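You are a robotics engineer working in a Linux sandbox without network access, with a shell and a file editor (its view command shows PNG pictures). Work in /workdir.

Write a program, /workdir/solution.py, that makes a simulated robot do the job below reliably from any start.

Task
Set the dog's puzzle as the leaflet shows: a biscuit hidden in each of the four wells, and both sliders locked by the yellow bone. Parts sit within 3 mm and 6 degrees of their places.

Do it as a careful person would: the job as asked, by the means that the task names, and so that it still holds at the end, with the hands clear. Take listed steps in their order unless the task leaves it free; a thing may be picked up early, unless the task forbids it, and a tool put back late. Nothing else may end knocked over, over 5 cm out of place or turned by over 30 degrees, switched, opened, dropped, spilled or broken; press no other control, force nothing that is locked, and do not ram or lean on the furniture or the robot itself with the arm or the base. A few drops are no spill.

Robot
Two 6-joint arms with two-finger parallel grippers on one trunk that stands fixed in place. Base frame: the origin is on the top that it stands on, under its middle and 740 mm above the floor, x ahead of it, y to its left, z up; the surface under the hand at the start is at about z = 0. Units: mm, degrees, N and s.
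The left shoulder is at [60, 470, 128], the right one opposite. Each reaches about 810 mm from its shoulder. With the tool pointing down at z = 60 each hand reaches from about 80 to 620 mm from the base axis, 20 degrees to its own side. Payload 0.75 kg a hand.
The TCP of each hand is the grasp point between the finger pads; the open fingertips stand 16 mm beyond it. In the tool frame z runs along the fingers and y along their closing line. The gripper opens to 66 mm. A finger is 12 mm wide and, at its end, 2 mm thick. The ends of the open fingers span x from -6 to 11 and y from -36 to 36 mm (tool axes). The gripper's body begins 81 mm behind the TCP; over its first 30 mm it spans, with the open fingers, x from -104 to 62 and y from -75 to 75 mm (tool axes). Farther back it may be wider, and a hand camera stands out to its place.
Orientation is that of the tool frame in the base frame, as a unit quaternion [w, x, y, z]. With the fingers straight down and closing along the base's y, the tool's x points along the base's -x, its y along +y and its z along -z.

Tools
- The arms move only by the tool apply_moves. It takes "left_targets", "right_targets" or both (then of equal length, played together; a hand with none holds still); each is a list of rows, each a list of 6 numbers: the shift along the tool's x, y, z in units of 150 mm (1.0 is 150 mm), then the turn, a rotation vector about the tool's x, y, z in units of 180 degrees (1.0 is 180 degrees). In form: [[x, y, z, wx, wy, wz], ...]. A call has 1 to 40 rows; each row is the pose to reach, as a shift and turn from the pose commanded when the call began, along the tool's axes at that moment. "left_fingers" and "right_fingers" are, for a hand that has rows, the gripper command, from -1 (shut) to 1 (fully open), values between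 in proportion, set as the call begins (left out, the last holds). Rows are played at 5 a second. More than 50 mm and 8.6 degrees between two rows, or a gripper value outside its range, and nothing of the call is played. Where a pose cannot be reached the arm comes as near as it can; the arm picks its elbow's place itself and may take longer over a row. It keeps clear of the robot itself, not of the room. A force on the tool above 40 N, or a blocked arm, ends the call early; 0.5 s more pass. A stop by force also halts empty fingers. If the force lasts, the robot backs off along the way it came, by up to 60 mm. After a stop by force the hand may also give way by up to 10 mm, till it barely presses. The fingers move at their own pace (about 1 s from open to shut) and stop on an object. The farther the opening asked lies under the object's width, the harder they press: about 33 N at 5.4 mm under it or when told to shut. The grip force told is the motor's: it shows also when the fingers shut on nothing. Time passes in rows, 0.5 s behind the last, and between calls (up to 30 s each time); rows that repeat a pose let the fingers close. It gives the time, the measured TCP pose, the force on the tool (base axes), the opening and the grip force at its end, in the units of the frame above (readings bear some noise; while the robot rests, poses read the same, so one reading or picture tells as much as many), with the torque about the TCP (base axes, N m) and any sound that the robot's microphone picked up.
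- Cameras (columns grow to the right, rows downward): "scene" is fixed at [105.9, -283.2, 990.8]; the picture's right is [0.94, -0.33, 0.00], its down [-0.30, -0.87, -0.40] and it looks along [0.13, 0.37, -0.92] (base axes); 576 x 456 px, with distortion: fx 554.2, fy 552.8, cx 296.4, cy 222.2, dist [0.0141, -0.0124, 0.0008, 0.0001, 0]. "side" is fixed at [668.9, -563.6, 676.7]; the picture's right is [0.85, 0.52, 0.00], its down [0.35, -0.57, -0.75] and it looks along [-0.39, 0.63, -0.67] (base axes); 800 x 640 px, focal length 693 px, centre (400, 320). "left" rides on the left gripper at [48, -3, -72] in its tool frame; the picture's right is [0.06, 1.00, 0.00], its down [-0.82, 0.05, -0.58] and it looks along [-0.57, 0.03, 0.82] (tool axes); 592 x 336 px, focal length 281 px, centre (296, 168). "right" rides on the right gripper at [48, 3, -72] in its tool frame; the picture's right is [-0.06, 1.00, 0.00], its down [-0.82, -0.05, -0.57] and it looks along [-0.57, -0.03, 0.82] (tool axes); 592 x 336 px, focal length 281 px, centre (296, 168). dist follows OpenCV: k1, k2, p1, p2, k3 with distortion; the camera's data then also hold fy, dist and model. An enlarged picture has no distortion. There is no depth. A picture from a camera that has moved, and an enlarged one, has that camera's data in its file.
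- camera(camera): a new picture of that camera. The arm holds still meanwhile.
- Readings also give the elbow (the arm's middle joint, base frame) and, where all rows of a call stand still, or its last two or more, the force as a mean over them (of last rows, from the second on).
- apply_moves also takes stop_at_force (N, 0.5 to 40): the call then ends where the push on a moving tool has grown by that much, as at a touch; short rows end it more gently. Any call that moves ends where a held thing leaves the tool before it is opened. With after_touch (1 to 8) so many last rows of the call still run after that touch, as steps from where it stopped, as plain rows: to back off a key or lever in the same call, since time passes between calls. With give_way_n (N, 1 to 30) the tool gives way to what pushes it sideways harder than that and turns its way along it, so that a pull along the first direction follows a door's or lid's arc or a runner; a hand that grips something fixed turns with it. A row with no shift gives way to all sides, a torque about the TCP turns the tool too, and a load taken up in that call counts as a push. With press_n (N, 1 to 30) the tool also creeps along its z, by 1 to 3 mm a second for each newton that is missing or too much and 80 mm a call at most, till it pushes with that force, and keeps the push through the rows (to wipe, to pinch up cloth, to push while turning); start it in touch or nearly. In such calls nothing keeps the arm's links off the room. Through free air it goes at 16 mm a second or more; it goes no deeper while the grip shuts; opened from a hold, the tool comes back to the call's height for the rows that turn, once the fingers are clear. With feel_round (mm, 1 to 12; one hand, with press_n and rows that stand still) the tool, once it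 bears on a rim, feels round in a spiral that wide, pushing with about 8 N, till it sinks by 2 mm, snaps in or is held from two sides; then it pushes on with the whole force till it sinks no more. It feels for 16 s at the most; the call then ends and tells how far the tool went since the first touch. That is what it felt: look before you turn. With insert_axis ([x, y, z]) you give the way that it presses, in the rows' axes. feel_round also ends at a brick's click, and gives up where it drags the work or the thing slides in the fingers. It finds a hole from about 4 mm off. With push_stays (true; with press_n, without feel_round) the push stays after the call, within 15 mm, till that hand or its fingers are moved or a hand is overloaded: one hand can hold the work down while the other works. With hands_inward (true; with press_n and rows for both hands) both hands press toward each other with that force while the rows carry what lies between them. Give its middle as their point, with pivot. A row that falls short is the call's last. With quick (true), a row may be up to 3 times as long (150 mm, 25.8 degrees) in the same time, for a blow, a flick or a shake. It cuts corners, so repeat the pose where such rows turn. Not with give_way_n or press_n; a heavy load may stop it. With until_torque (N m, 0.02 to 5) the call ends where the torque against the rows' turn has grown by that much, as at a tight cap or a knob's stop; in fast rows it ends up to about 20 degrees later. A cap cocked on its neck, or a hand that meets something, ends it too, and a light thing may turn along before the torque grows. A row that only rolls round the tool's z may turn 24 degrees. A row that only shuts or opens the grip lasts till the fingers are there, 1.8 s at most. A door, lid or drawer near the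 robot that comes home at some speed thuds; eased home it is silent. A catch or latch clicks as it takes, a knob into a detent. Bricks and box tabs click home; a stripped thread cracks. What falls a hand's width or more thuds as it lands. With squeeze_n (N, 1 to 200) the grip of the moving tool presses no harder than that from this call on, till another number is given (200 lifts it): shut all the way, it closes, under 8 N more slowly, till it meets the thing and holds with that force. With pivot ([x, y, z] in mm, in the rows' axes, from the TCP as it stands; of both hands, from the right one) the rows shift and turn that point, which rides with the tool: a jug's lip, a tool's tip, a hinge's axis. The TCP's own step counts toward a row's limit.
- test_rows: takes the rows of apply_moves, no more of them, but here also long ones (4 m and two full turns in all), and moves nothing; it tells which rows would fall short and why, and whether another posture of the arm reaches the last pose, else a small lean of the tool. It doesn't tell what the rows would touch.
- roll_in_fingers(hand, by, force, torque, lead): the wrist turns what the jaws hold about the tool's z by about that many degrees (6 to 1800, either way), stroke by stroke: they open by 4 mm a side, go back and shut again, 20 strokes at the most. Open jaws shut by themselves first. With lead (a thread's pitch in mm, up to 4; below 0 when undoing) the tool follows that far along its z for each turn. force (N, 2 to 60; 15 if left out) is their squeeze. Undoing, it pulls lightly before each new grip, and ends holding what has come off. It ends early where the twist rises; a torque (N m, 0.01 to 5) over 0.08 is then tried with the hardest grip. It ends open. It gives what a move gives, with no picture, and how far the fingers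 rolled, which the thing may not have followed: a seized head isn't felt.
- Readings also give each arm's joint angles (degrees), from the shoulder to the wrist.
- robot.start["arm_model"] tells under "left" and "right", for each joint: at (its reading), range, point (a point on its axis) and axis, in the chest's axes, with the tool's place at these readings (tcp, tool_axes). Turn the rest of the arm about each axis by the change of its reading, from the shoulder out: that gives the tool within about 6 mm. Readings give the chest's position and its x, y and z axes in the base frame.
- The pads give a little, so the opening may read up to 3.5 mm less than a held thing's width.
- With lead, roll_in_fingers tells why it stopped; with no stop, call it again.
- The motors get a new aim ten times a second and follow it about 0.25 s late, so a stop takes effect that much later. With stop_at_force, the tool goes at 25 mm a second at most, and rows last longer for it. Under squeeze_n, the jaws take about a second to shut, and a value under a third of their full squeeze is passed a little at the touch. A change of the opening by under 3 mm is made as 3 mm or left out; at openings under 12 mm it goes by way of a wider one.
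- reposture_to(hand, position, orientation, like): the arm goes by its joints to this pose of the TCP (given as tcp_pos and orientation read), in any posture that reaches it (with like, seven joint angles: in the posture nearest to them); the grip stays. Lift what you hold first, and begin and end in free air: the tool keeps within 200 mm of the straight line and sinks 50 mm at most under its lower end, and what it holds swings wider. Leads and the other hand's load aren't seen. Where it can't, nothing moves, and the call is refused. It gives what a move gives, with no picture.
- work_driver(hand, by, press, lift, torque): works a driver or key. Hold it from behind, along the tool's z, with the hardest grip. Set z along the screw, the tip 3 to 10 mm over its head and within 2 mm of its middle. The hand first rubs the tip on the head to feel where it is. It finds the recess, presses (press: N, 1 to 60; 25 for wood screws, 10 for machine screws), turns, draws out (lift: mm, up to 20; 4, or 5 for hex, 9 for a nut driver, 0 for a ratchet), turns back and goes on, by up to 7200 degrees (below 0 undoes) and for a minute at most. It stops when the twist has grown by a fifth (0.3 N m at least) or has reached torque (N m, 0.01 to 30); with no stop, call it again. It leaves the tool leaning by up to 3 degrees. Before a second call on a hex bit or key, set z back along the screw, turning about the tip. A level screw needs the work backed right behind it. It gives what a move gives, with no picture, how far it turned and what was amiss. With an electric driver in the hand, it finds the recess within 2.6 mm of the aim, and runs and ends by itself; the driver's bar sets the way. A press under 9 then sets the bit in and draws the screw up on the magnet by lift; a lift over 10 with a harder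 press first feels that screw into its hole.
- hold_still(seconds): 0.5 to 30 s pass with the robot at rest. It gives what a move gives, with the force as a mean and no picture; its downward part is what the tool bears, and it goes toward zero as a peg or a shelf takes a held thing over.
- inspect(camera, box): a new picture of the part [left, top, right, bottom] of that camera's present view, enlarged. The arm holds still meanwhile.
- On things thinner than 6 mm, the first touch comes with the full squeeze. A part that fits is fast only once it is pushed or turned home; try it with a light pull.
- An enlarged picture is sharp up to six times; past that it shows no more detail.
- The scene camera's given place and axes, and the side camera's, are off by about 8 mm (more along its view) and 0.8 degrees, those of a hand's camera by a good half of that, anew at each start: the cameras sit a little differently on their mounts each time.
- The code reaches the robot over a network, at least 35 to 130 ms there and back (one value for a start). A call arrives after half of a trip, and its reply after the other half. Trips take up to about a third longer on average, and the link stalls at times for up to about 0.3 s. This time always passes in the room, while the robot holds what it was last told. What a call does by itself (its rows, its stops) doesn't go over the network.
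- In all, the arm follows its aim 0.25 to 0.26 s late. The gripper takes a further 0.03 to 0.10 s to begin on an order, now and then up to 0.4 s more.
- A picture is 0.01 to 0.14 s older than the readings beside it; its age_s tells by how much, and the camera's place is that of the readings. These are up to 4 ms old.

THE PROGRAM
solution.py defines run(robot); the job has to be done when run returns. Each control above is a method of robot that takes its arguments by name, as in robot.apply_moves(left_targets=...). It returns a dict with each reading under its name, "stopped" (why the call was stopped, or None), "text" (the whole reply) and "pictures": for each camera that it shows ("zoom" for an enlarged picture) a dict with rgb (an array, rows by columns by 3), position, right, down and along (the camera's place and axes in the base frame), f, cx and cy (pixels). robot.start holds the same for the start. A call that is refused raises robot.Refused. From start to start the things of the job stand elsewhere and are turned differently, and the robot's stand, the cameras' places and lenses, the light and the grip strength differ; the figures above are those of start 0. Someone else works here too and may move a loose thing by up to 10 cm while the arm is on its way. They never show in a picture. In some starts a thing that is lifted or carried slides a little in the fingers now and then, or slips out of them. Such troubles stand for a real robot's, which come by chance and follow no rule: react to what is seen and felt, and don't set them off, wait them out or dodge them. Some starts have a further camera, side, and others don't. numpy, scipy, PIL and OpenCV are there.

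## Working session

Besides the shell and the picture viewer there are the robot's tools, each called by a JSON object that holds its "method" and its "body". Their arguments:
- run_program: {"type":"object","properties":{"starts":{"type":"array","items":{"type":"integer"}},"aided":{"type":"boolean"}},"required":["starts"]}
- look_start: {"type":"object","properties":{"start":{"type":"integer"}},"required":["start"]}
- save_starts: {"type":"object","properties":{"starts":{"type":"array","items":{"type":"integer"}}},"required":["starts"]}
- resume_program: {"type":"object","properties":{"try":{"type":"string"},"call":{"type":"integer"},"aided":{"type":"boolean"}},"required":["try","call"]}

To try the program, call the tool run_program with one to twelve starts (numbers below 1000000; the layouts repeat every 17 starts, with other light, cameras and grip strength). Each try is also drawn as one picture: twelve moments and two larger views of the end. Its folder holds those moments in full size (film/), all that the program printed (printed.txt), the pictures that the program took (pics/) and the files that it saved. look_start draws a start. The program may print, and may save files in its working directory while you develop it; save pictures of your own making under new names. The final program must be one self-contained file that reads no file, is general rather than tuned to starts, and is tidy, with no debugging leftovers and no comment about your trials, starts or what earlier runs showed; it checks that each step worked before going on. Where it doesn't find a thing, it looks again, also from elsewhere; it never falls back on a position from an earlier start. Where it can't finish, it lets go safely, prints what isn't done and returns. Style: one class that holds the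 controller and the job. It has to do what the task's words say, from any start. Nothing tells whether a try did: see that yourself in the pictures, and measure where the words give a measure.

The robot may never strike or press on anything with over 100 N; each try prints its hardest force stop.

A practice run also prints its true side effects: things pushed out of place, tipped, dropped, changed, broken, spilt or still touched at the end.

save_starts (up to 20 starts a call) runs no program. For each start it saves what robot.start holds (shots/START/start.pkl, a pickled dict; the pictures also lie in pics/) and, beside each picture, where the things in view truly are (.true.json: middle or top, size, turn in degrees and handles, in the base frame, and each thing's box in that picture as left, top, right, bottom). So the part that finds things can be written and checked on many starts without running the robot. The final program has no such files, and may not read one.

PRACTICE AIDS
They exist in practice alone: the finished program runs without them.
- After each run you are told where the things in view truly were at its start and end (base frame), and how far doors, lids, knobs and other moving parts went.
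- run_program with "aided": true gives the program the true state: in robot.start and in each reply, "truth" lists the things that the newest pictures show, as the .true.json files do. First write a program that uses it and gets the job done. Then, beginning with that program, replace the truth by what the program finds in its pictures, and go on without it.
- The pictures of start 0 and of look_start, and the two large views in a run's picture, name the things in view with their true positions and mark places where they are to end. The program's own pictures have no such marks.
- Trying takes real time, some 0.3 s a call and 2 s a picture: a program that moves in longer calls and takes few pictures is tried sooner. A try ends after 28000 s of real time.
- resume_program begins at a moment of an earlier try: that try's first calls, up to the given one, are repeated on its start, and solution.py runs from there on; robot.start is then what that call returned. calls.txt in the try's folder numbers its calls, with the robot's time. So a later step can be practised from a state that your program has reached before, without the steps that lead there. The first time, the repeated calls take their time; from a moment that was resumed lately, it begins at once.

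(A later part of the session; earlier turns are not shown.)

```bash
cd /workdir && ls && wc -l src/*.py dev/*.py && cat build.py && cat src/a_geometry.py src/b_shapes.py
```

```text
build.py
dev
mont.py
pics
runs
shots
show_starts.py
solution.py
src
src_v1
src_v2
src_v3
src_v4
start0
   105 src/a_geometry.py
   153 src/b_shapes.py
   385 src/c_vision.py
   182 src/d_arm.py
   402 src/e_control.py
   499 src/f_job.py
    13 dev/an1.py
    22 dev/an2.py
    31 dev/an3.py
    15 dev/an4.py
    34 dev/an5.py
    15 dev/an6.py
    13 dev/an7.py
  1726 dev/built.py
    19 dev/colors.py
    16 dev/crop.py
    12 dev/crop2.py
    11 dev/crop3.py
    97 dev/debug.py
    27 dev/exp_drag.py
    16 dev/exp_drop.py
    24 dev/exp_reach.py
    52 dev/explib.py
    48 dev/fingfit.py
   137 dev/geomfit.py
    27 dev/kin.py
    23 dev/lib.py
    32 dev/ov.py
    73 dev/partfit.py
    19 dev/rect.py
    11 dev/summ.py
    29 dev/t_bis.py
    12 dev/t_bis2.py
    18 dev/t_board005.py
    13 dev/t_down.py
    38 dev/t_grip.py
    27 dev/t_grip2.py
    15 dev/t_hold.py
    21 dev/t_hue.py
    20 dev/t_hue2.py
    18 dev/t_ins.py
    25 dev/t_insp.py
    13 dev/t_kin.py
    11 dev/t_leaf0.py
    10 dev/t_mask.py
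     9 dev/t_mount.py
     9 dev/t_mount2.py
    10 dev/t_mount3.py
    24 dev/t_pick.py
    11 dev/t_reach.py
    15 dev/t_seat.py
     4 dev/t_stub.py
    22 dev/t_survey.py
    23 dev/t_well.py
  4636 total
import glob,sys
def source(extra=()):
    return ''.join(open(f).read() for f in sorted(glob.glob('/workdir/src/*.py')))+''.join('\n\n'+open(f).read() for f in extra)
if __name__=='__main__':
    s=source(sys.argv[1:]); compile(s,'solution.py','exec'); open('/workdir/solution.py','w').write(s); print(len(s.splitlines()),'lines')
"""Sets the dog's puzzle: four biscuits, two sliders, the bone and both covers.

Poses are 4 x 4 matrices, lengths are in mm and angles in radians.
"""
from contextlib import suppress
from dataclasses import make_dataclass
from itertools import chain
from types import SimpleNamespace as Record

import cv2
import numpy as np

DEG = np.pi / 180
X, Y, Z = np.eye(3)


# ---------------------------------------------------------------- poses

def rotation(vector):
    return cv2.Rodrigues(np.asarray(vector, float))[0]


def rotation_vector(matrix):
    skew = np.array([matrix[2, 1] - matrix[1, 2], matrix[0, 2] - matrix[2, 0], matrix[1, 0] - matrix[0, 1]]) / 2
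    sine, cosine = np.linalg.norm(skew), (matrix[0, 0] + matrix[1, 1] + matrix[2, 2] - 1) / 2
    if sine < 1e-4:
        return skew if cosine > 0 else cv2.Rodrigues(np.array(matrix[:3, :3]))[0].ravel()
    return skew * np.arctan2(sine, cosine) / sine


def pose(shift=(0, 0, 0), turn=(0, 0, 0)):
    result = np.eye(4)
    result[:3, :3], result[:3, 3] = rotation(turn), shift
    return result


def pose_of_axes(position, axes):
    u, _, v = np.linalg.svd(np.array(axes, float).T)
    result = pose(position)
    result[:3, :3] = u @ v
    return result


def pose_of_quaternion(position, quaternion):
    vector = np.array(quaternion[1:], float)
    sine = max(np.linalg.norm(vector), 1e-9)
    return pose(position, vector / sine * 2 * np.arctan2(sine, quaternion[0]))


def quaternion_of(frame):
    turn = rotation_vector(frame)
    half = np.linalg.norm(turn) / 2
    return np.r_[np.cos(half), np.sin(half) * unit(turn)]


def inverse(frame):
    result = np.eye(4)
    result[:3, :3] = frame[:3, :3].T
    result[:3, 3] = -frame[:3, 3] @ frame[:3, :3]
    return result


def difference(start, end):
    """Shift and turn from one pose to another, in the axes of the first."""
    step = inverse(start) @ end
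    return np.r_[step[:3, 3], rotation_vector(step)]


def blend(start, end, share):
    step = difference(start, end) * share
    return start @ pose(step[:3], step[3:])


def transform(frame, points):
    return np.asarray(points, float) @ frame[:3, :3].T + frame[:3, 3]


def raised(frame, height):
    return pose(Z * height) @ frame


def heading(frame):
    return np.arctan2(frame[1, 0] - frame[0, 1], frame[0, 0] + frame[1, 1])


def tilt(frame):
    return np.arccos(np.clip(frame[2, 2], -1, 1))


def levelled(frame, height=0.0):
    return pose((frame[0, 3], frame[1, 3], height), Z * heading(frame))


def wrapped(angle, period=2 * np.pi):
    return (angle + period / 2) % period - period / 2


def unit(vectors):
    return vectors / np.maximum(np.linalg.norm(vectors, axis=-1, keepdims=True), 1e-9)


def grid(*axes):
    return np.stack(np.meshgrid(*axes, indexing='ij'), -1).reshape(-1, len(axes)).astype(float)


# ---------------------------------------------------------------- shapes
# The board's x runs along its channel, its y from the channel toward the paw print.

RAIL_TOP, BOARD_TOP, FLOOR, WELL_FLOOR = 42.0, 37.0, 29.0, 9.0
CHANNEL_Y, CHANNEL_END, SLIDER_X = -40.0, 82.5, 55.5
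ROUND_AT, SQUARE_AT = (-52.0, 46.0), (52.0, 46.0)
WELLS = ((-SLIDER_X, CHANNEL_Y), (SLIDER_X, CHANNEL_Y), ROUND_AT, SQUARE_AT)
WELL_RADIUS = 17.0
FINGERTIP = 16.0


def board_height(x, y):
    """Height of the bare board over points of its own frame; 0 beside it."""
    along, across = abs(x), abs(y - CHANNEL_Y)
    height = BOARD_TOP * (np.hypot(np.maximum(along - 88.5, 0), np.maximum(abs(y) - 75.5, 0)) < 16.5)
    height[(along < CHANNEL_END) & (across < 26)] = FLOOR
    height[np.hypot(x - ROUND_AT[0], y - ROUND_AT[1]) < 26] = FLOOR
    height[np.maximum(abs(x - SQUARE_AT[0]), abs(y - SQUARE_AT[1])) < 24] = FLOOR
    height[np.minimum(np.hypot(along - SLIDER_X, across),
                      np.hypot(along - SQUARE_AT[0], y - SQUARE_AT[1])) < WELL_RADIUS] = WELL_FLOOR
    height[(along > 29.2) & (along < 89.8) & (across > 20.3) & (across < 35.7)] = RAIL_TOP
    return height


def line_edge(start, end, bright, spacing=3.0, polar=1):
    """Rows of point, tangent, way to the brighter side, and whether that side is sure."""
    start, end = np.array(start, float), np.array(end, float)
    count = max(2, int(np.linalg.norm(end - start) / spacing))
    share = 0.04 + 0.92 * (np.arange(count)[:, None] + 0.5) / count
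    return np.c_[start + (end - start) * share, np.tile(np.r_[unit(end - start), bright, polar], (count, 1))]


def oval_edge(centre, a, b, count, outward=1, polar=1, first=0.0, span=2 * np.pi):
    angle = first + span * (np.arange(count) + 0.5) / count
    cos, sin, zero = np.cos(angle), np.sin(angle), np.zeros(count)
    return np.c_[np.c_[a * cos, b * sin, zero] + centre, unit(np.c_[-a * sin, b * cos, zero]),
                 outward * unit(np.c_[b * cos, a * sin, zero]), zero + polar]


def board_edges():
    top, paw, rail = BOARD_TOP, BOARD_TOP + 0.4, RAIL_TOP - 0.2
    sx, sy = SQUARE_AT
    edges = [oval_edge((*ROUND_AT, top), 25.9, 25.9, 60), oval_edge((0, 40.2, paw), 7.5, 6.6, 18)]
    edges += [oval_edge((*well, FLOOR), WELL_RADIUS, WELL_RADIUS, 36) for well in WELLS]
    for s in (1, -1):
        edges += [line_edge((-88.5, 92 * s, top), (88.5, 92 * s, top), -s * Y, 4),
                  line_edge((105 * s, -75.5, top), (105 * s, 75.5, top), -s * X, 4),
                  line_edge((-29, CHANNEL_Y + 26 * s, top), (29, CHANNEL_Y + 26 * s, top), s * Y, 2),
                  line_edge((CHANNEL_END * s, -60, top), (CHANNEL_END * s, -20, top), s * X),
                  line_edge((sx - 24, sy + 24 * s, top), (sx + 24, sy + 24 * s, top), s * Y, 2.5),
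                  line_edge((sx + 24 * s, sy - 24, top), (sx + 24 * s, sy + 24, top), s * X, 2.5),
                  oval_edge((11.05 * s, 47.7, paw), 3, 3.85, 10), oval_edge((3.95 * s, 55.25, paw), 3, 3.85, 10)]
        for t in (1, -1):
            inner, outer = CHANNEL_Y + 20.2 * t, CHANNEL_Y + 35.8 * t
            edges += [oval_edge((88.5 * s, 75.5 * t, top), 16.5, 16.5, 5, -1, 1, np.arctan2(t, s) - np.pi / 4, np.pi / 2),
                      line_edge((29.2 * s, inner, rail), (89.8 * s, inner, rail), t * Y, 4, 0),
                      line_edge((29.2 * s, outer, rail), (89.8 * s, outer, rail), t * Y, 4, 0),
                      line_edge((29.2 * s, inner, rail), (29.2 * s, outer, rail), -s * X, 4, 0),
                      line_edge((89.8 * s, inner, rail), (89.8 * s, outer, rail), s * X, 4, 0)]
            edges += [oval_edge((x * s, CHANNEL_Y + 31 * t, RAIL_TOP + 0.3), 2.85, 2.85, 8, 1, 0) for x in (38, 81)]
    return np.vstack(edges)


def finger_edges(opening):
    """The outline of both fingers as the hand's camera sees it, in the tool frame."""
    edges = []
    for s in (1, -1):
        near, far = np.array([7.7, s * opening / 2, FINGERTIP]), np.array([-2.25, s * opening / 2, FINGERTIP])
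        back = near + 1.6 * s * Y
        edges += [line_edge(near, far, -s * Y, 1), line_edge(near, back, X + Z, 1),
                  line_edge(back, back + 22 * np.array([0.192, 0.463 * s, -1]), X + s * Y, 1),
                  line_edge(far, far + 50 * np.array([-0.36, 0.1 * s, -1]), -s * Y, 2)]
    return np.vstack(edges)


def finger_solid(opening, side):
    """Corners of a hull round one finger, in the tool frame."""
    corners = [(7.7 + 0.192 * h, y, FINGERTIP - h) for h in (0, 66) for y in (0.1 * h, 1.6 + 0.463 * h)]
    corners += [(-2.3 - 0.36 * h, y, FINGERTIP - h) for h in (0, 66) for y in (0.1 * h, 1.6 + 0.463 * h)]
    return (np.array(corners) + Y * opening / 2) * (1, side, 1)


def block(half_x, half_y, low, high, bevel):
    corners = grid((1, -1), (1, -1), (1, -1))[:, None]
    ways = np.array([X, Y, Z, unit(X + Y), unit(X + Z), unit(Y + Z)])
    half = np.array([half_x, half_y, (high - low) / 2])
    return (corners * (half - bevel + bevel * ways)).reshape(-1, 3) + Z * (low + high) / 2


def turned(profile, x=0.0, y=0.0, count=36):
    angle = np.arange(count) * 2 * np.pi / count
    return np.vstack([np.c_[x + r * np.cos(angle), y + r * np.sin(angle), np.full(count, z)] for r, z in profile])


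def knob(foot):
    head = ((8.7, 14.6), (10, 15.1), (10.5, 16.4), (10.5, 20.2), (10, 21.4), (8.7, 21.9))
    return [turned(((9, foot), (9, foot + 16)), count=24), turned([(r, foot + z) for r, z in head], count=24)]


def bone_solids():
    posts = [turned(((6.2, 14), (6.2, 32), (4.1, 34)), x, y, 16) for x, y in grid((19, -19), (5.25, -5.25))]
    return [block(28, 25, 0, 14, 1.3), block(16, 6, 14, 34, 2.2)] + posts


# solids: convex pieces; posts: (radius, height) of cylinders round it; period: the turn that looks the same (0: any);
# tips, hold: heights of the fingertips and of the pads' touch in the grip;
# hue, palest: its range of hues and least saturation; tint: the mix of colours that shows it best.
BISCUIT = Record(name='biscuit', count=4, height=15.5, radius=13.5, period=0, tips=5.5, hold=8.5, squeeze=6,
                 solids=[turned(((11.6, 0), (12.8, 1.3), (13.35, 5.5), (13.35, 9.8), (12.8, 14), (11.6, 15.3)))],
                 posts=((13.5, 16),), hue=(17, 35), palest=0.3, tint=(1, 0, -1))
SLIDER = Record(name='slider', count=2, height=35, radius=36, period=np.pi, tips=20, hold=30, squeeze=200, brim=5.7,
                solids=[block(26, 25, 0, 6.9, 1), block(26, 17.9, 6.9, 12.9, 1)] + knob(13),
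                posts=((35, 13), (11, 35)), hue=(195, 240), palest=0.2, tint=(-1, 0, 1))
BONE = Record(name='bone', count=1, height=34, radius=37.5, period=np.pi, tips=20, hold=26, squeeze=200, brim=12.6,
              solids=bone_solids(), posts=((36, 14), (26, 34)), hue=(37, 62), palest=0.3, tint=(0, 1, -1))
ROUND_COVER = Record(name='round cover', count=1, height=52, radius=25, period=0, tips=37, hold=47, squeeze=200, brim=11,
                     solids=[turned(((25, 0), (25, 11.7), (16.2, 29.8)), count=48)] + knob(29.8),
                     posts=((25, 20), (20, 30), (11, 52)), hue=(-14, 11), palest=0.22, tint=(1, -1, 0))
SQUARE_COVER = Record(name='square cover', count=1, height=40, radius=32.5, period=np.pi / 2, tips=25, hold=35, squeeze=200, brim=16.5,
                      solids=[block(23, 23, 0, 17.9, 1.2)] + knob(17.9),
                      posts=((31, 18), (11, 40)), hue=(90, 155), palest=0.14, tint=(-1, 1, 0))
KINDS = (BISCUIT, SLIDER, BONE, ROUND_COVER, SQUARE_COVER)
BOARD_EDGES = board_edges()
Part = make_dataclass('Part', ['kind', 'pose'], eq=False)
Place = make_dataclass('Place', ['kind', 'name', 'rest', 'entry', 'part', 'nudges'], eq=False)

# The leaflet's frame lies in the middle of its lower edge, with y pointing to its back.
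LEAFLET_HALF, LEAFLET_DEPTH, LEAFLET_TOP = 210.0, 193.0, np.array([0.0, 148.0, 263.0])
LEAFLET_SOLID = np.array([X * s * LEAFLET_HALF + corner for s in (1, -1)
                          for corner in (0 * Y, LEAFLET_TOP, Y * LEAFLET_DEPTH)])
BOARD_SOLID = np.vstack([turned(((16.5, 0), (16.5, BOARD_TOP)), x, y, 16) for x, y in grid((88.5, -88.5), (75.5, -75.5))])


def leaflet_places():
    """The places in the board's frame, in the leaflet's order; a part is put in at entry and ends at rest."""
    def place(kind, name, rest, entry=None):
        return Place(kind, name, pose(rest), pose(entry or rest), None, 0)

    gap = (0, CHANNEL_Y, FLOOR)
    names = ('first slider', 'second slider', 'round cover', 'square cover')
    return [*(place(BISCUIT, f'biscuit under the {name}', (*at, WELL_FLOOR), (*at, FLOOR + 2))
              for name, at in zip(names, WELLS)),
            *(place(SLIDER, name, (*at, FLOOR), gap) for name, at in zip(names[:2], WELLS)),
            place(BONE, 'bone', gap),
            place(ROUND_COVER, names[2], (*ROUND_AT, FLOOR)),
            place(SQUARE_COVER, names[3], (*SQUARE_AT, FLOOR))]


def thickness(kind, yaw):
    """What the fingers span when they take a part at this yaw of the hand; None where they get no hold."""
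    if kind is not BONE:
        return 26.5 if kind is BISCUIT else 21.0
    return 12.0 if abs(np.sin(yaw)) < 0.01 else 50.4 if abs(np.cos(yaw)) < 0.01 else None
```

```bash
cd /workdir && cat src/c_vision.py
```

```text
# ---------------------------------------------------------------- pictures

def table_colour(picture):
    rgb = picture['rgb'].astype(np.float32)
    _, saturation, value = cv2.split(cv2.cvtColor(rgb / 255, cv2.COLOR_RGB2HSV))
    grey = (saturation < 0.3) & (value > 0.3) & (value < 0.75)
    return np.median(rgb[grey], 0) if grey.sum() > 500 else np.full(3, 135.0, np.float32)


def camera_pose(picture):
    return pose_of_axes(picture['position'], [picture['right'], picture['down'], picture['along']])


def view_of(picture, table, frame):
    """A picture with the table's colour scaled to (1, 1, 1), taken by a camera at frame."""
    rgb = cv2.GaussianBlur(picture['rgb'].astype(np.float32), (0, 0), 0.7) / table
    hue, saturation, value = cv2.split(cv2.cvtColor(rgb, cv2.COLOR_RGB2HSV))
    return Record(rgb=rgb, hue=np.where(hue > 300, hue - 360, hue), saturation=saturation, value=value, frame=frame,
                  f=picture['f'], centre=np.array([picture['cx'], picture['cy']]) - 0.5,
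                  hidden=np.zeros(value.shape, np.uint8))


def project(view, frame, points):
    local = transform(inverse(view.frame) @ frame, points)
    return view.centre + view.f * local[..., :2] / np.maximum(local[..., 2:], 1.0)


def on_plane(view, pixel, height):
    ray = view.frame[:3, :3] @ np.r_[(pixel - view.centre) / view.f, 1]
    return view.frame[:3, 3] + ray * (height - view.frame[2, 3]) / min(ray[2], -0.05)


def sample(image, pixels, outside=0):
    pixels = np.clip(pixels, -100, 5000).astype(np.float32)
    flat = pixels if pixels.ndim == 3 else pixels[None]
    values = cv2.remap(image, flat, None, cv2.INTER_LINEAR, borderMode=cv2.BORDER_CONSTANT, borderValue=(outside,) * 3)
    return values if pixels.ndim == 3 else values[0]


def silhouette(view, frame, solids, corner=(0, 0), shape=None):
    mask = np.zeros(shape or view.value.shape, np.uint8)
    for solid in solids:
        pixels = np.clip(project(view, frame, solid) - corner, -5000, 5000)
        cv2.fillConvexPoly(mask, cv2.convexHull((pixels * 8).astype(np.int32)), 1, cv2.LINE_8, 3)
    return mask


def grown(mask, pixels):
    return cv2.dilate(mask.astype(np.uint8), cv2.getStructuringElement(cv2.MORPH_ELLIPSE, (2 * pixels + 1,) * 2))


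def robot_pixels(view):
    """Broad dark and grey patches, and what is known to be hidden."""
    dark = ((view.value < 0.5) & (view.saturation < 0.35)).astype(np.uint8)
    return view.hidden | cv2.morphologyEx(dark, cv2.MORPH_OPEN, np.ones((5, 5), np.uint8))


def colour_mask(view, kind):
    return (view.hue > kind.hue[0]) & (view.hue < kind.hue[1]) & (view.saturation > kind.palest) & (view.value > 0.2)


# ---------------------------------------------------------------- fitting shapes to edges

def edge_offsets(image, pixels, normals, reach, polar, least):
    """How far along each normal the nearest strong edge lies, and whether there is one."""
    steps = np.arange(-reach - 1, reach + 1.01, 0.5)
    line = pixels[:, None] + normals[:, None] * steps[:, None]
    aside = (normals[:, ::-1] * (1.2, -1.2))[:, None]
    profile = sum(sample(image, line + side * aside, np.nan) for side in (-1, 0, 1)) / 3
    slope = np.nan_to_num(profile[:, 2:] - profile[:, :-2]).reshape(len(pixels), len(steps) - 2, -1)
    strength = np.linalg.norm(slope, axis=2) * (slope.sum(2) * np.reshape(polar, (-1, 1)) >= 0)
    before, middle, after = strength[:, :-2], strength[:, 1:-1], strength[:, 2:]
    score = middle * (middle >= before) * (middle >= after) * np.exp(-0.8 * (steps[2:-2] / reach) ** 2)
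    rows, best = np.arange(len(pixels)), score.argmax(1)
    a, b, c = before[rows, best], middle[rows, best], after[rows, best]
    fine = np.clip(0.5 * (a - c) / np.minimum(a - 2 * b + c, -1e-6), -1, 1)
    return steps[2:-2][best] + 0.5 * fine, (score.max(1) > 0) & (b > least)


def edge_outline(view, frame, edges):
    points = edges[:, :3]
    pixels = project(view, frame, points)
    normals = unit(project(view, frame, points + 0.1 * edges[:, 3:6]) - pixels)[:, ::-1] * (1, -1)
    side = ((project(view, frame, points + 0.1 * edges[:, 6:9]) - pixels) * normals).sum(1)
    return points, pixels, normals * np.sign(side)[:, None], edges[:, 9]


def solid_outline(view, frame, solids):
    """Points on the outline of a union of convex solids, with normals that point into it."""
    hulls = []
    for solid in solids:
        pixels = project(view, frame, solid)
        ring = cv2.convexHull(pixels.astype(np.float32), returnPoints=False)[:, 0]
        sides = np.roll(pixels[ring], -1, 0) - pixels[ring]
        hulls.append((solid[ring], pixels[ring], np.linalg.norm(sides, axis=1), unit(sides)[:, ::-1] * (-1, 1)))
    spacing = max(2.0, max(hull[2].sum() for hull in hulls) / 160)
    points, normals = [], []
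    for corners, _, lengths, inward in hulls:
        run = np.r_[0, np.cumsum(lengths)]
        at = np.arange(spacing / 2, run[-1], spacing)
        side = np.searchsorted(run, at, 'right') - 1
        share = ((at - run[side]) / lengths[side])[:, None]
        ring = corners[side] * (1 - share) + np.roll(corners, -1, 0)[side] * share
        pixels, free = project(view, frame, ring), np.ones(len(ring), bool)
        for other, outline, _, other_inward in hulls:
            if other is not corners:
                free &= ((pixels[:, None] - outline) * other_inward).sum(2).min(1) < -0.3
        points.append(ring[free])
        normals.append(inward[side][free])
    points = np.vstack(points)
    return points, project(view, frame, points), np.vstack(normals), np.ones(len(points))


def fit_edges(view, image, outline, start, spread, reaches, least, hidden, prior=None):
    """The pose near start whose outline lies on the image's edges; spread is how far it may stray from the prior."""
    frame, prior, firmness = start, start if prior is None else prior, np.diag(1 / np.square(spread))
    fit = Record(pose=start, share=0.0, count=0, doubt=np.diag(np.square(spread)))
    for reach in reaches:
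        points, pixels, normals, polar = outline(frame)
        seen = sample(hidden, pixels, 1) == 0 if len(points) else np.zeros(0, bool)
        if seen.sum() < 8:
            return fit
        points, pixels, normals, polar = points[seen], pixels[seen], normals[seen], polar[seen]
        offsets, found = edge_offsets(image, pixels, normals, reach, polar, least)
        goals = pixels + normals * offsets[:, None]
        for _ in range(3):
            relative = inverse(view.frame) @ frame
            local = transform(relative, points)
            flat = local[:, :2] / local[:, 2:]
            misses = ((goals - view.centre - view.f * flat) * normals).sum(1)
            pull = (np.c_[normals, -(normals * flat).sum(1)] * view.f / local[:, 2:]) @ relative[:3, :3]
            jacobian = np.c_[pull, np.cross(points, pull)]
            weighted = jacobian.T * found / (1 + (misses / max(0.6, reach / 4)) ** 2)
            doubt = np.linalg.inv(weighted @ jacobian + firmness)
            step = doubt @ (weighted @ misses + firmness @ difference(frame, prior))
            frame = frame @ pose(step[:3], step[3:])
        agree = found & (abs(misses) < 1.2)
        fit = Record(pose=frame, share=agree.mean(), count=agree.sum(), doubt=doubt)
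    return fit


def spread_of(flat, height, lean, turn):
    return np.array([flat, flat, height, lean * DEG, lean * DEG, turn * DEG])


def fit_mount(view, opening):
    """The camera's true pose in the tool frame, from the outline of the fingers; view.frame is the given one."""
    edges = finger_edges(opening)
    fits = [fit_edges(view, view.rgb, lambda frame: edge_outline(view, frame, edges), pose(view.frame[:3, :3] @ shift),
                      spread_of(8, 8, 0.6, 0.6), (24, 16, 12, 9, 7, 5, 3, 2, 2), 0.06, view.hidden, pose())
            for shift in grid((0,), (-6, 0, 6), (-8, 0, 8))]
    return max(fits, key=lambda fit: fit.count)


# ---------------------------------------------------------------- the board

def in_sight(view, board, points):
    """Which points of the board's frame the board itself doesn't hide."""
    ways = unit(transform(inverse(board), view.frame[:3, 3]) - points)
    rays = points[:, None] + ways[:, None] * np.arange(1.5, 45, 1.5)[:, None]
    return (board_height(rays[..., 0], rays[..., 1]) < rays[..., 2]).all(1)


def fit_board(view, start, spread, reaches):
    edges = BOARD_EDGES[in_sight(view, start, BOARD_EDGES[:, :3])]
    coloured = (view.saturation > 0.35) & ((view.hue < 14) | (view.hue > 60))
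    return fit_edges(view, view.rgb, lambda frame: edge_outline(view, frame, edges), start, spread, reaches, 0.03,
                     grown(robot_pixels(view) | coloured, 2))


def board_guesses(view, middle, span, count=3):
    """The likeliest poses of the board within span of middle, from its pattern of cream and wood seen from above."""
    cell, half = 3.0, 50
    steps = np.arange(-half - int(span / cell), half + int(span / cell) + 1) * cell
    ground = np.c_[grid(steps, steps) + middle[:2], np.full(len(steps) ** 2, BOARD_TOP)]
    pixels = project(view, pose(), ground).reshape(len(steps), len(steps), 2)
    warmth = 1 - view.rgb[..., 2] / np.maximum(view.rgb[..., 0], 0.05)
    wood = (view.saturation > 0.3) & (view.hue > 18) & (view.hue < 42) & (view.value > 0.2)
    plain = (view.saturation < 0.3) & (view.value > 0.6)
    cream = plain * np.clip((warmth - 0.04) / 0.06, 0, 1) * np.clip((view.value - 0.85) / 0.3, 0, 1)
    layers = np.dstack([cream, wood, plain - cream]) * (robot_pixels(view) == 0)[..., None]
    plan = sample(layers.astype(np.float32), pixels)
    local = np.c_[grid(*[np.arange(-half, half + 1) * cell] * 2), np.zeros((2 * half + 1) ** 2)]
    found = []
    for yaw in np.arange(0, 360, 6) * DEG:
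        x, y, _ = (local @ rotation(Z * yaw)).T
        height, rim = board_height(x, y), (abs(x) < 123) & (abs(y) < 110)
        pattern = np.select([height[:, None] == BOARD_TOP, height[:, None] > 0, rim[:, None]],
                            [(1, -1.5, -1), (-1.5, 2, -1.5), (-2, -0.2, 0.3)], 0.0)
        score = cv2.matchTemplate(plan, pattern.reshape(2 * half + 1, -1, 3).astype(np.float32), cv2.TM_CCORR)
        i, j = np.unravel_index(score.argmax(), score.shape)
        found.append((score[i, j], pose((middle[0] + steps[i + half], middle[1] + steps[j + half], 0), Z * yaw)))
    guesses = []
    for score, frame in sorted(found, key=lambda item: -item[0]):
        gaps = [difference(frame, other) for other in guesses]
        if score > 0 and all(np.hypot(gap[0], gap[1]) > 25 or abs(gap[5]) > 20 * DEG for gap in gaps):
            guesses.append(frame)
    return guesses[:count]


def find_board(view, middle, span, spread):
    scale = view.f / np.linalg.norm(view.frame[:3, 3] - np.r_[middle[:2], BOARD_TOP])
    reaches = [max(2.0, min(reach * scale, 22)) for reach in (12, 9, 7, 5, 3.5, 2.5, 1.5, 1)]
    fits = [fit_board(view, guess, spread, reaches) for guess in board_guesses(view, middle, span)]
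    fits = [fit for fit in fits if fit.share > 0.5 and fit.count > 80]
    return max(fits, key=lambda fit: fit.count * fit.share, default=None)


# ---------------------------------------------------------------- the leaflet

def find_leaflet(view):
    """The leaflet's pose and how well it shows: print on its face, paper against the table along its lower edges."""
    free = grown(robot_pixels(view), 3) == 0
    paper = np.minimum(view.value, 1.5) + 2.5 * (1 - view.rgb[..., 2] / np.maximum(view.rgb[..., 0], 0.05))
    paper = cv2.blur(np.where(free & (view.saturation < 0.25), paper, -100).astype(np.float32), (3, 3))
    paper[paper < 0] = np.nan
    ink = (abs(view.value - cv2.GaussianBlur(view.value, (0, 0), 2)) > 0.05) & free
    ink = np.where(free, np.clip(cv2.blur(ink.astype(np.float32), (21, 21)) * 25 - 1, -1, 1), 0).astype(np.float32)
    foot = X * np.linspace(-0.95, 0.95, 14)[:, None] * LEAFLET_HALF
    flank = LEAFLET_TOP * np.linspace(0.05, 0.7, 6)[:, None]
    rim = np.vstack([foot, flank + X * LEAFLET_HALF, flank - X * LEAFLET_HALF])
    inward = np.vstack([np.tile(unit(LEAFLET_TOP), (14, 1)), np.tile(-X, (6, 1)), np.tile(X, (6, 1))])
    face = grid((-0.75, -0.25, 0.25, 0.75), (0.15, 0.45, 0.75)) @ np.array([X * LEAFLET_HALF, LEAFLET_TOP])

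    def best_of(places, yaws, gap):
        best = (-np.inf, 0.0, places[0])
        for yaw in yaws:
            facing = places[places @ rotation(Z * yaw)[:2, 1] > 0.5 * np.linalg.norm(places, axis=1)]
            if len(facing):
                spots, turn = np.c_[facing, np.zeros(len(facing))][:, None], rotation(-Z * yaw)
                inner, outer = (sample(paper, project(view, pose(), spots + (rim + s * gap * inward) @ turn), np.nan)
                                for s in (1, -1))
                scores = np.nansum(np.clip((inner - outer) / 0.2, -1, 1), axis=1) / len(rim)
                scores += 0.4 * sample(ink, project(view, pose(), spots + face @ turn)).mean(1)
                best = max(best, (scores.max(), yaw, facing[scores.argmax()]), key=lambda item: item[0])
        return best

    _, yaw, place = best_of(grid(np.arange(-400, 750, 12), np.arange(-450, 450, 12)), np.arange(0, 360, 5) * DEG, 14)
    score, yaw, place = best_of(place + grid(*[np.arange(-24, 25, 3)] * 2), yaw + np.arange(-5, 6) * DEG, 7)
    return Record(pose=pose((*place, 0), Z * yaw), score=score)


# ---------------------------------------------------------------- the loose parts

def colour_contrast(view, kind):
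    return np.maximum(view.rgb @ np.array(kind.tint, np.float32), 0) / (0.35 + 0.65 * view.rgb.mean(2))


def overlap(view, frame, kind, mask, hidden):
    """How well a part at frame accounts for the pixels of its colour, and what share of it is in sight."""
    pixels = project(view, frame, np.vstack(kind.solids))
    low, high = np.floor(pixels.min(0)).astype(int) - 4, np.ceil(pixels.max(0)).astype(int) + 5
    if (high - low).max() > 1500:
        return 0.0, 0.0
    window = np.dstack(np.meshgrid(np.arange(low[0], high[0]), np.arange(low[1], high[1])))
    shape = silhouette(view, frame, kind.solids, low, window.shape[:2]) > 0
    free, coloured = sample(hidden, window, 1) == 0, sample(mask, window) > 0
    either = ((shape | coloured) & free).sum()
    return (shape & coloured & free).sum() / max(either, 1), (shape & free).sum() / max(shape.sum(), 1)


def fit_part(view, kind, start, spread, reach, board=None):
    """Fits a part within about reach of start; with the board's pose, by what stands out of the board.

    hug is the share of its outline with its colour inside and none outside; afloat counts the points of the outline
    that show although the board should hide them.
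    """
    def outline(frame):
        rows = points, pixels, normals, _ = solid_outline(view, frame, kind.solids)
        if board is None:
            return rows
        seen = in_sight(view, board, transform(inverse(board) @ frame, points)) | (sample(mask, pixels + normals) > 0)
        return [row[seen] for row in rows]

    hidden, mask = robot_pixels(view), colour_mask(view, kind).astype(np.uint8)
    scale = view.f / np.linalg.norm(view.frame[:3, 3] - start[:3, 3])
    reaches = [max(2.0, min(reach * scale * share, 20)) for share in (1, 0.7, 0.5, 0.3)]
    contrast, near_hidden = colour_contrast(view, kind), grown(hidden, 3)
    flat = np.minimum(contrast, 0.3) + 0.3 * cv2.GaussianBlur(mask.astype(np.float32), (0, 0), 1)
    fit = fit_edges(view, flat, outline, start, spread, reaches, 0.03, near_hidden)
    fit = fit_edges(view, contrast, outline, fit.pose, spread, (2.5, 2), 0.03, near_hidden, start)
    fit.match, fit.seen = overlap(view, fit.pose, kind, mask, grown(hidden, 2))
    points, pixels, normals, _ = outline(fit.pose)
    fit.hug = fit.afloat = 0
    if fit.count:
        inside, brink, outside = (sample(mask, pixels + depth * normals) > 0 for depth in (3.5, 0.5, -3.5))
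        free = sample(near_hidden, pixels, 1) == 0
        fit.hug = (inside & ~outside & free).sum() / max(free.sum(), 1)
        if board is not None:
            fit.afloat = (brink & free & ~in_sight(view, board, transform(raised(inverse(board) @ fit.pose, 3), points))).sum()
    return fit


def fit_glossy_part(view, kind, start, spread, reach, board):
    """Fits a part with or without the wall under its brim, which loses its colour where it mirrors the board."""
    upper = Record(**{**vars(kind), 'solids': [np.maximum(solid, (-np.inf, -np.inf, kind.brim)) for solid in kind.solids]})
    return max((fit_part(view, shape, start, spread, reach, board) for shape in (kind, upper)), key=lambda fit: fit.share)


def fit_biscuit(view, board, starts, spread, reaches):
    """The best fit of a biscuit's outline by any change of colour, as it is much like the board's wood."""
    def outline(frame):
        points, pixels, normals, polar = solid_outline(view, frame, BISCUIT.solids)
        seen = in_sight(view, board, transform(raised(inverse(board) @ frame, -1), points))
        return points[seen], pixels[seen], normals[seen], 0 * polar[seen]

    hidden = grown(view.hidden, 3)
    return max((fit_edges(view, view.rgb, outline, start, spread, reaches, 0.04, hidden) for start in starts),
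               key=lambda fit: fit.share * fit.count)


def fit_biscuit_in_well(view, board, well):
    """The best fit of the rim of a biscuit's top, for one that lies flat in a well."""
    rim = oval_edge((0, 0, 15), 12.2, 12.2, 40, -1)

    def outline(frame):
        return edge_outline(view, frame, rim[in_sight(view, board, transform(inverse(board) @ frame, rim[:, :3]))])

    hidden = grown(view.hidden, 3)
    fits = [fit_edges(view, view.rgb, outline, board @ well @ pose(shift), spread_of(2.5, 0.2, 0.2, 0.1), (3, 2, 2),
                      0.05, hidden) for shift in (0 * X, *turned(((2.2, 0),), count=6))]
    return max(fits, key=lambda fit: fit.count)


def blobs(view, kind, floor):
    """The patches of a kind's colour that are about as large as such a part, each with the place that it shows."""
    mask = (colour_mask(view, kind) & (robot_pixels(view) == 0)).astype(np.uint8)
    count, labels, stats, centres = cv2.connectedComponentsWithStats(cv2.morphologyEx(mask, cv2.MORPH_OPEN, np.ones((3, 3))))
    found = []
    for label in range(1, count):
        place, area = on_plane(view, centres[label], floor + 0.4 * kind.height), stats[label, cv2.CC_STAT_AREA]
        distance = np.linalg.norm(view.frame[:3, 3] - place)
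        if 0.2 < area / (np.pi * (kind.radius * view.f / distance) ** 2) < 4 and area >= 25 and \
                distance < 0.22 * view.f * kind.radius and -150 < place[0] < 800 and abs(place[1]) < 650:
            found.append(((labels == label).astype(np.uint8), place))
    return found


def find_parts(view, kind, sureness):
    """Fits of all parts of one kind that stand upright on the table; sureness is the spread of the table's height."""
    hidden, fits = robot_pixels(view), []
    for blob, place in blobs(view, kind, 0):
        starts = [pose((*place[:2], 0), Z * yaw) for yaw in np.arange(0, kind.period or 0.1, 15 * DEG)]
        for step in (8, 4):
            starts = sorted(starts, key=lambda frame: -overlap(view, frame, kind, blob, hidden)[0])[:4]
            starts = [pose((*shift, 0)) @ frame for frame in starts for shift in grid(*[(-step, 0, step)] * 2)]
        starts = sorted(starts, key=lambda frame: -overlap(view, frame, kind, blob, hidden)[0])
        other = next((frame for frame in starts if abs(wrapped(heading(frame) - heading(starts[0]), np.pi)) > 0.6), None)
        spread = spread_of(30, sureness, 0.3, 30 if kind.period else 0.1)
        fit = max((fit_part(view, kind, frame, spread, 6) for frame in (starts[0], other) if frame is not None),
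                  key=lambda fit: fit.match + fit.share)
        if min(fit.match, fit.share) > 0.6 and fit.match + fit.share > 1.45 and fit.seen > 0.35:
            fits.append(fit)
    return fits


def clearance(kind, frame, board):
    """How high a part at frame is over the table or the board."""
    skin = np.vstack([np.vstack([solid, (solid + solid[::-1] * (1, 1, 0) + solid * Z) / 2]) for solid in kind.solids])
    x, y, z = transform(inverse(board) @ frame, skin * (0.92, 0.92, 1)).T
    return (z - board_height(x, y)).min()


def find_stray(view, kind, board):
    """The best fit of a part that lies in any way on the table or the board, or None."""
    hidden, eye, fits = robot_pixels(view), view.frame[:3, 3], []
    spins = [pose(turn=Z * spin) @ pose(-0.35 * kind.height * Z) for spin in np.arange(0, kind.period or 0.1, np.pi / 2)]

    def dropped(turn, ray):
        frame = pose(eye + ray * (eye[2] - 85)) @ turn
        for _ in range(5):
            frame = pose(ray * max(0.8 * clearance(kind, frame, board), -3)) @ frame
        return frame

    for blob, place in blobs(view, kind, FLOOR / 2):
        for tip in (0, 15, 35, 60, 90) + (120, 150, 180) * (kind is not BISCUIT):
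            starts = [dropped(pose(turn=Z * yaw) @ pose(turn=X * tip * DEG) @ spin, (place - eye) / (eye[2] - place[2]))
                      for yaw in np.arange(0, 360, 20) * DEG for spin in spins]
            starts.sort(key=lambda frame: -overlap(view, frame, kind, blob, hidden)[0])
            fits += [fit_part(view, kind, frame, spread_of(8, 8, 15, 15), 7, board) for frame in starts[:4]]
    fits = [fit for fit in fits if fit.match > 0.7 and fit.share > 0.6 and fit.seen > 0.5
            and abs(clearance(kind, fit.pose, board)) < 9]
    return max(fits, key=lambda fit: 2 * fit.match + fit.share - 0.06 * tilt(fit.pose), default=None)
```

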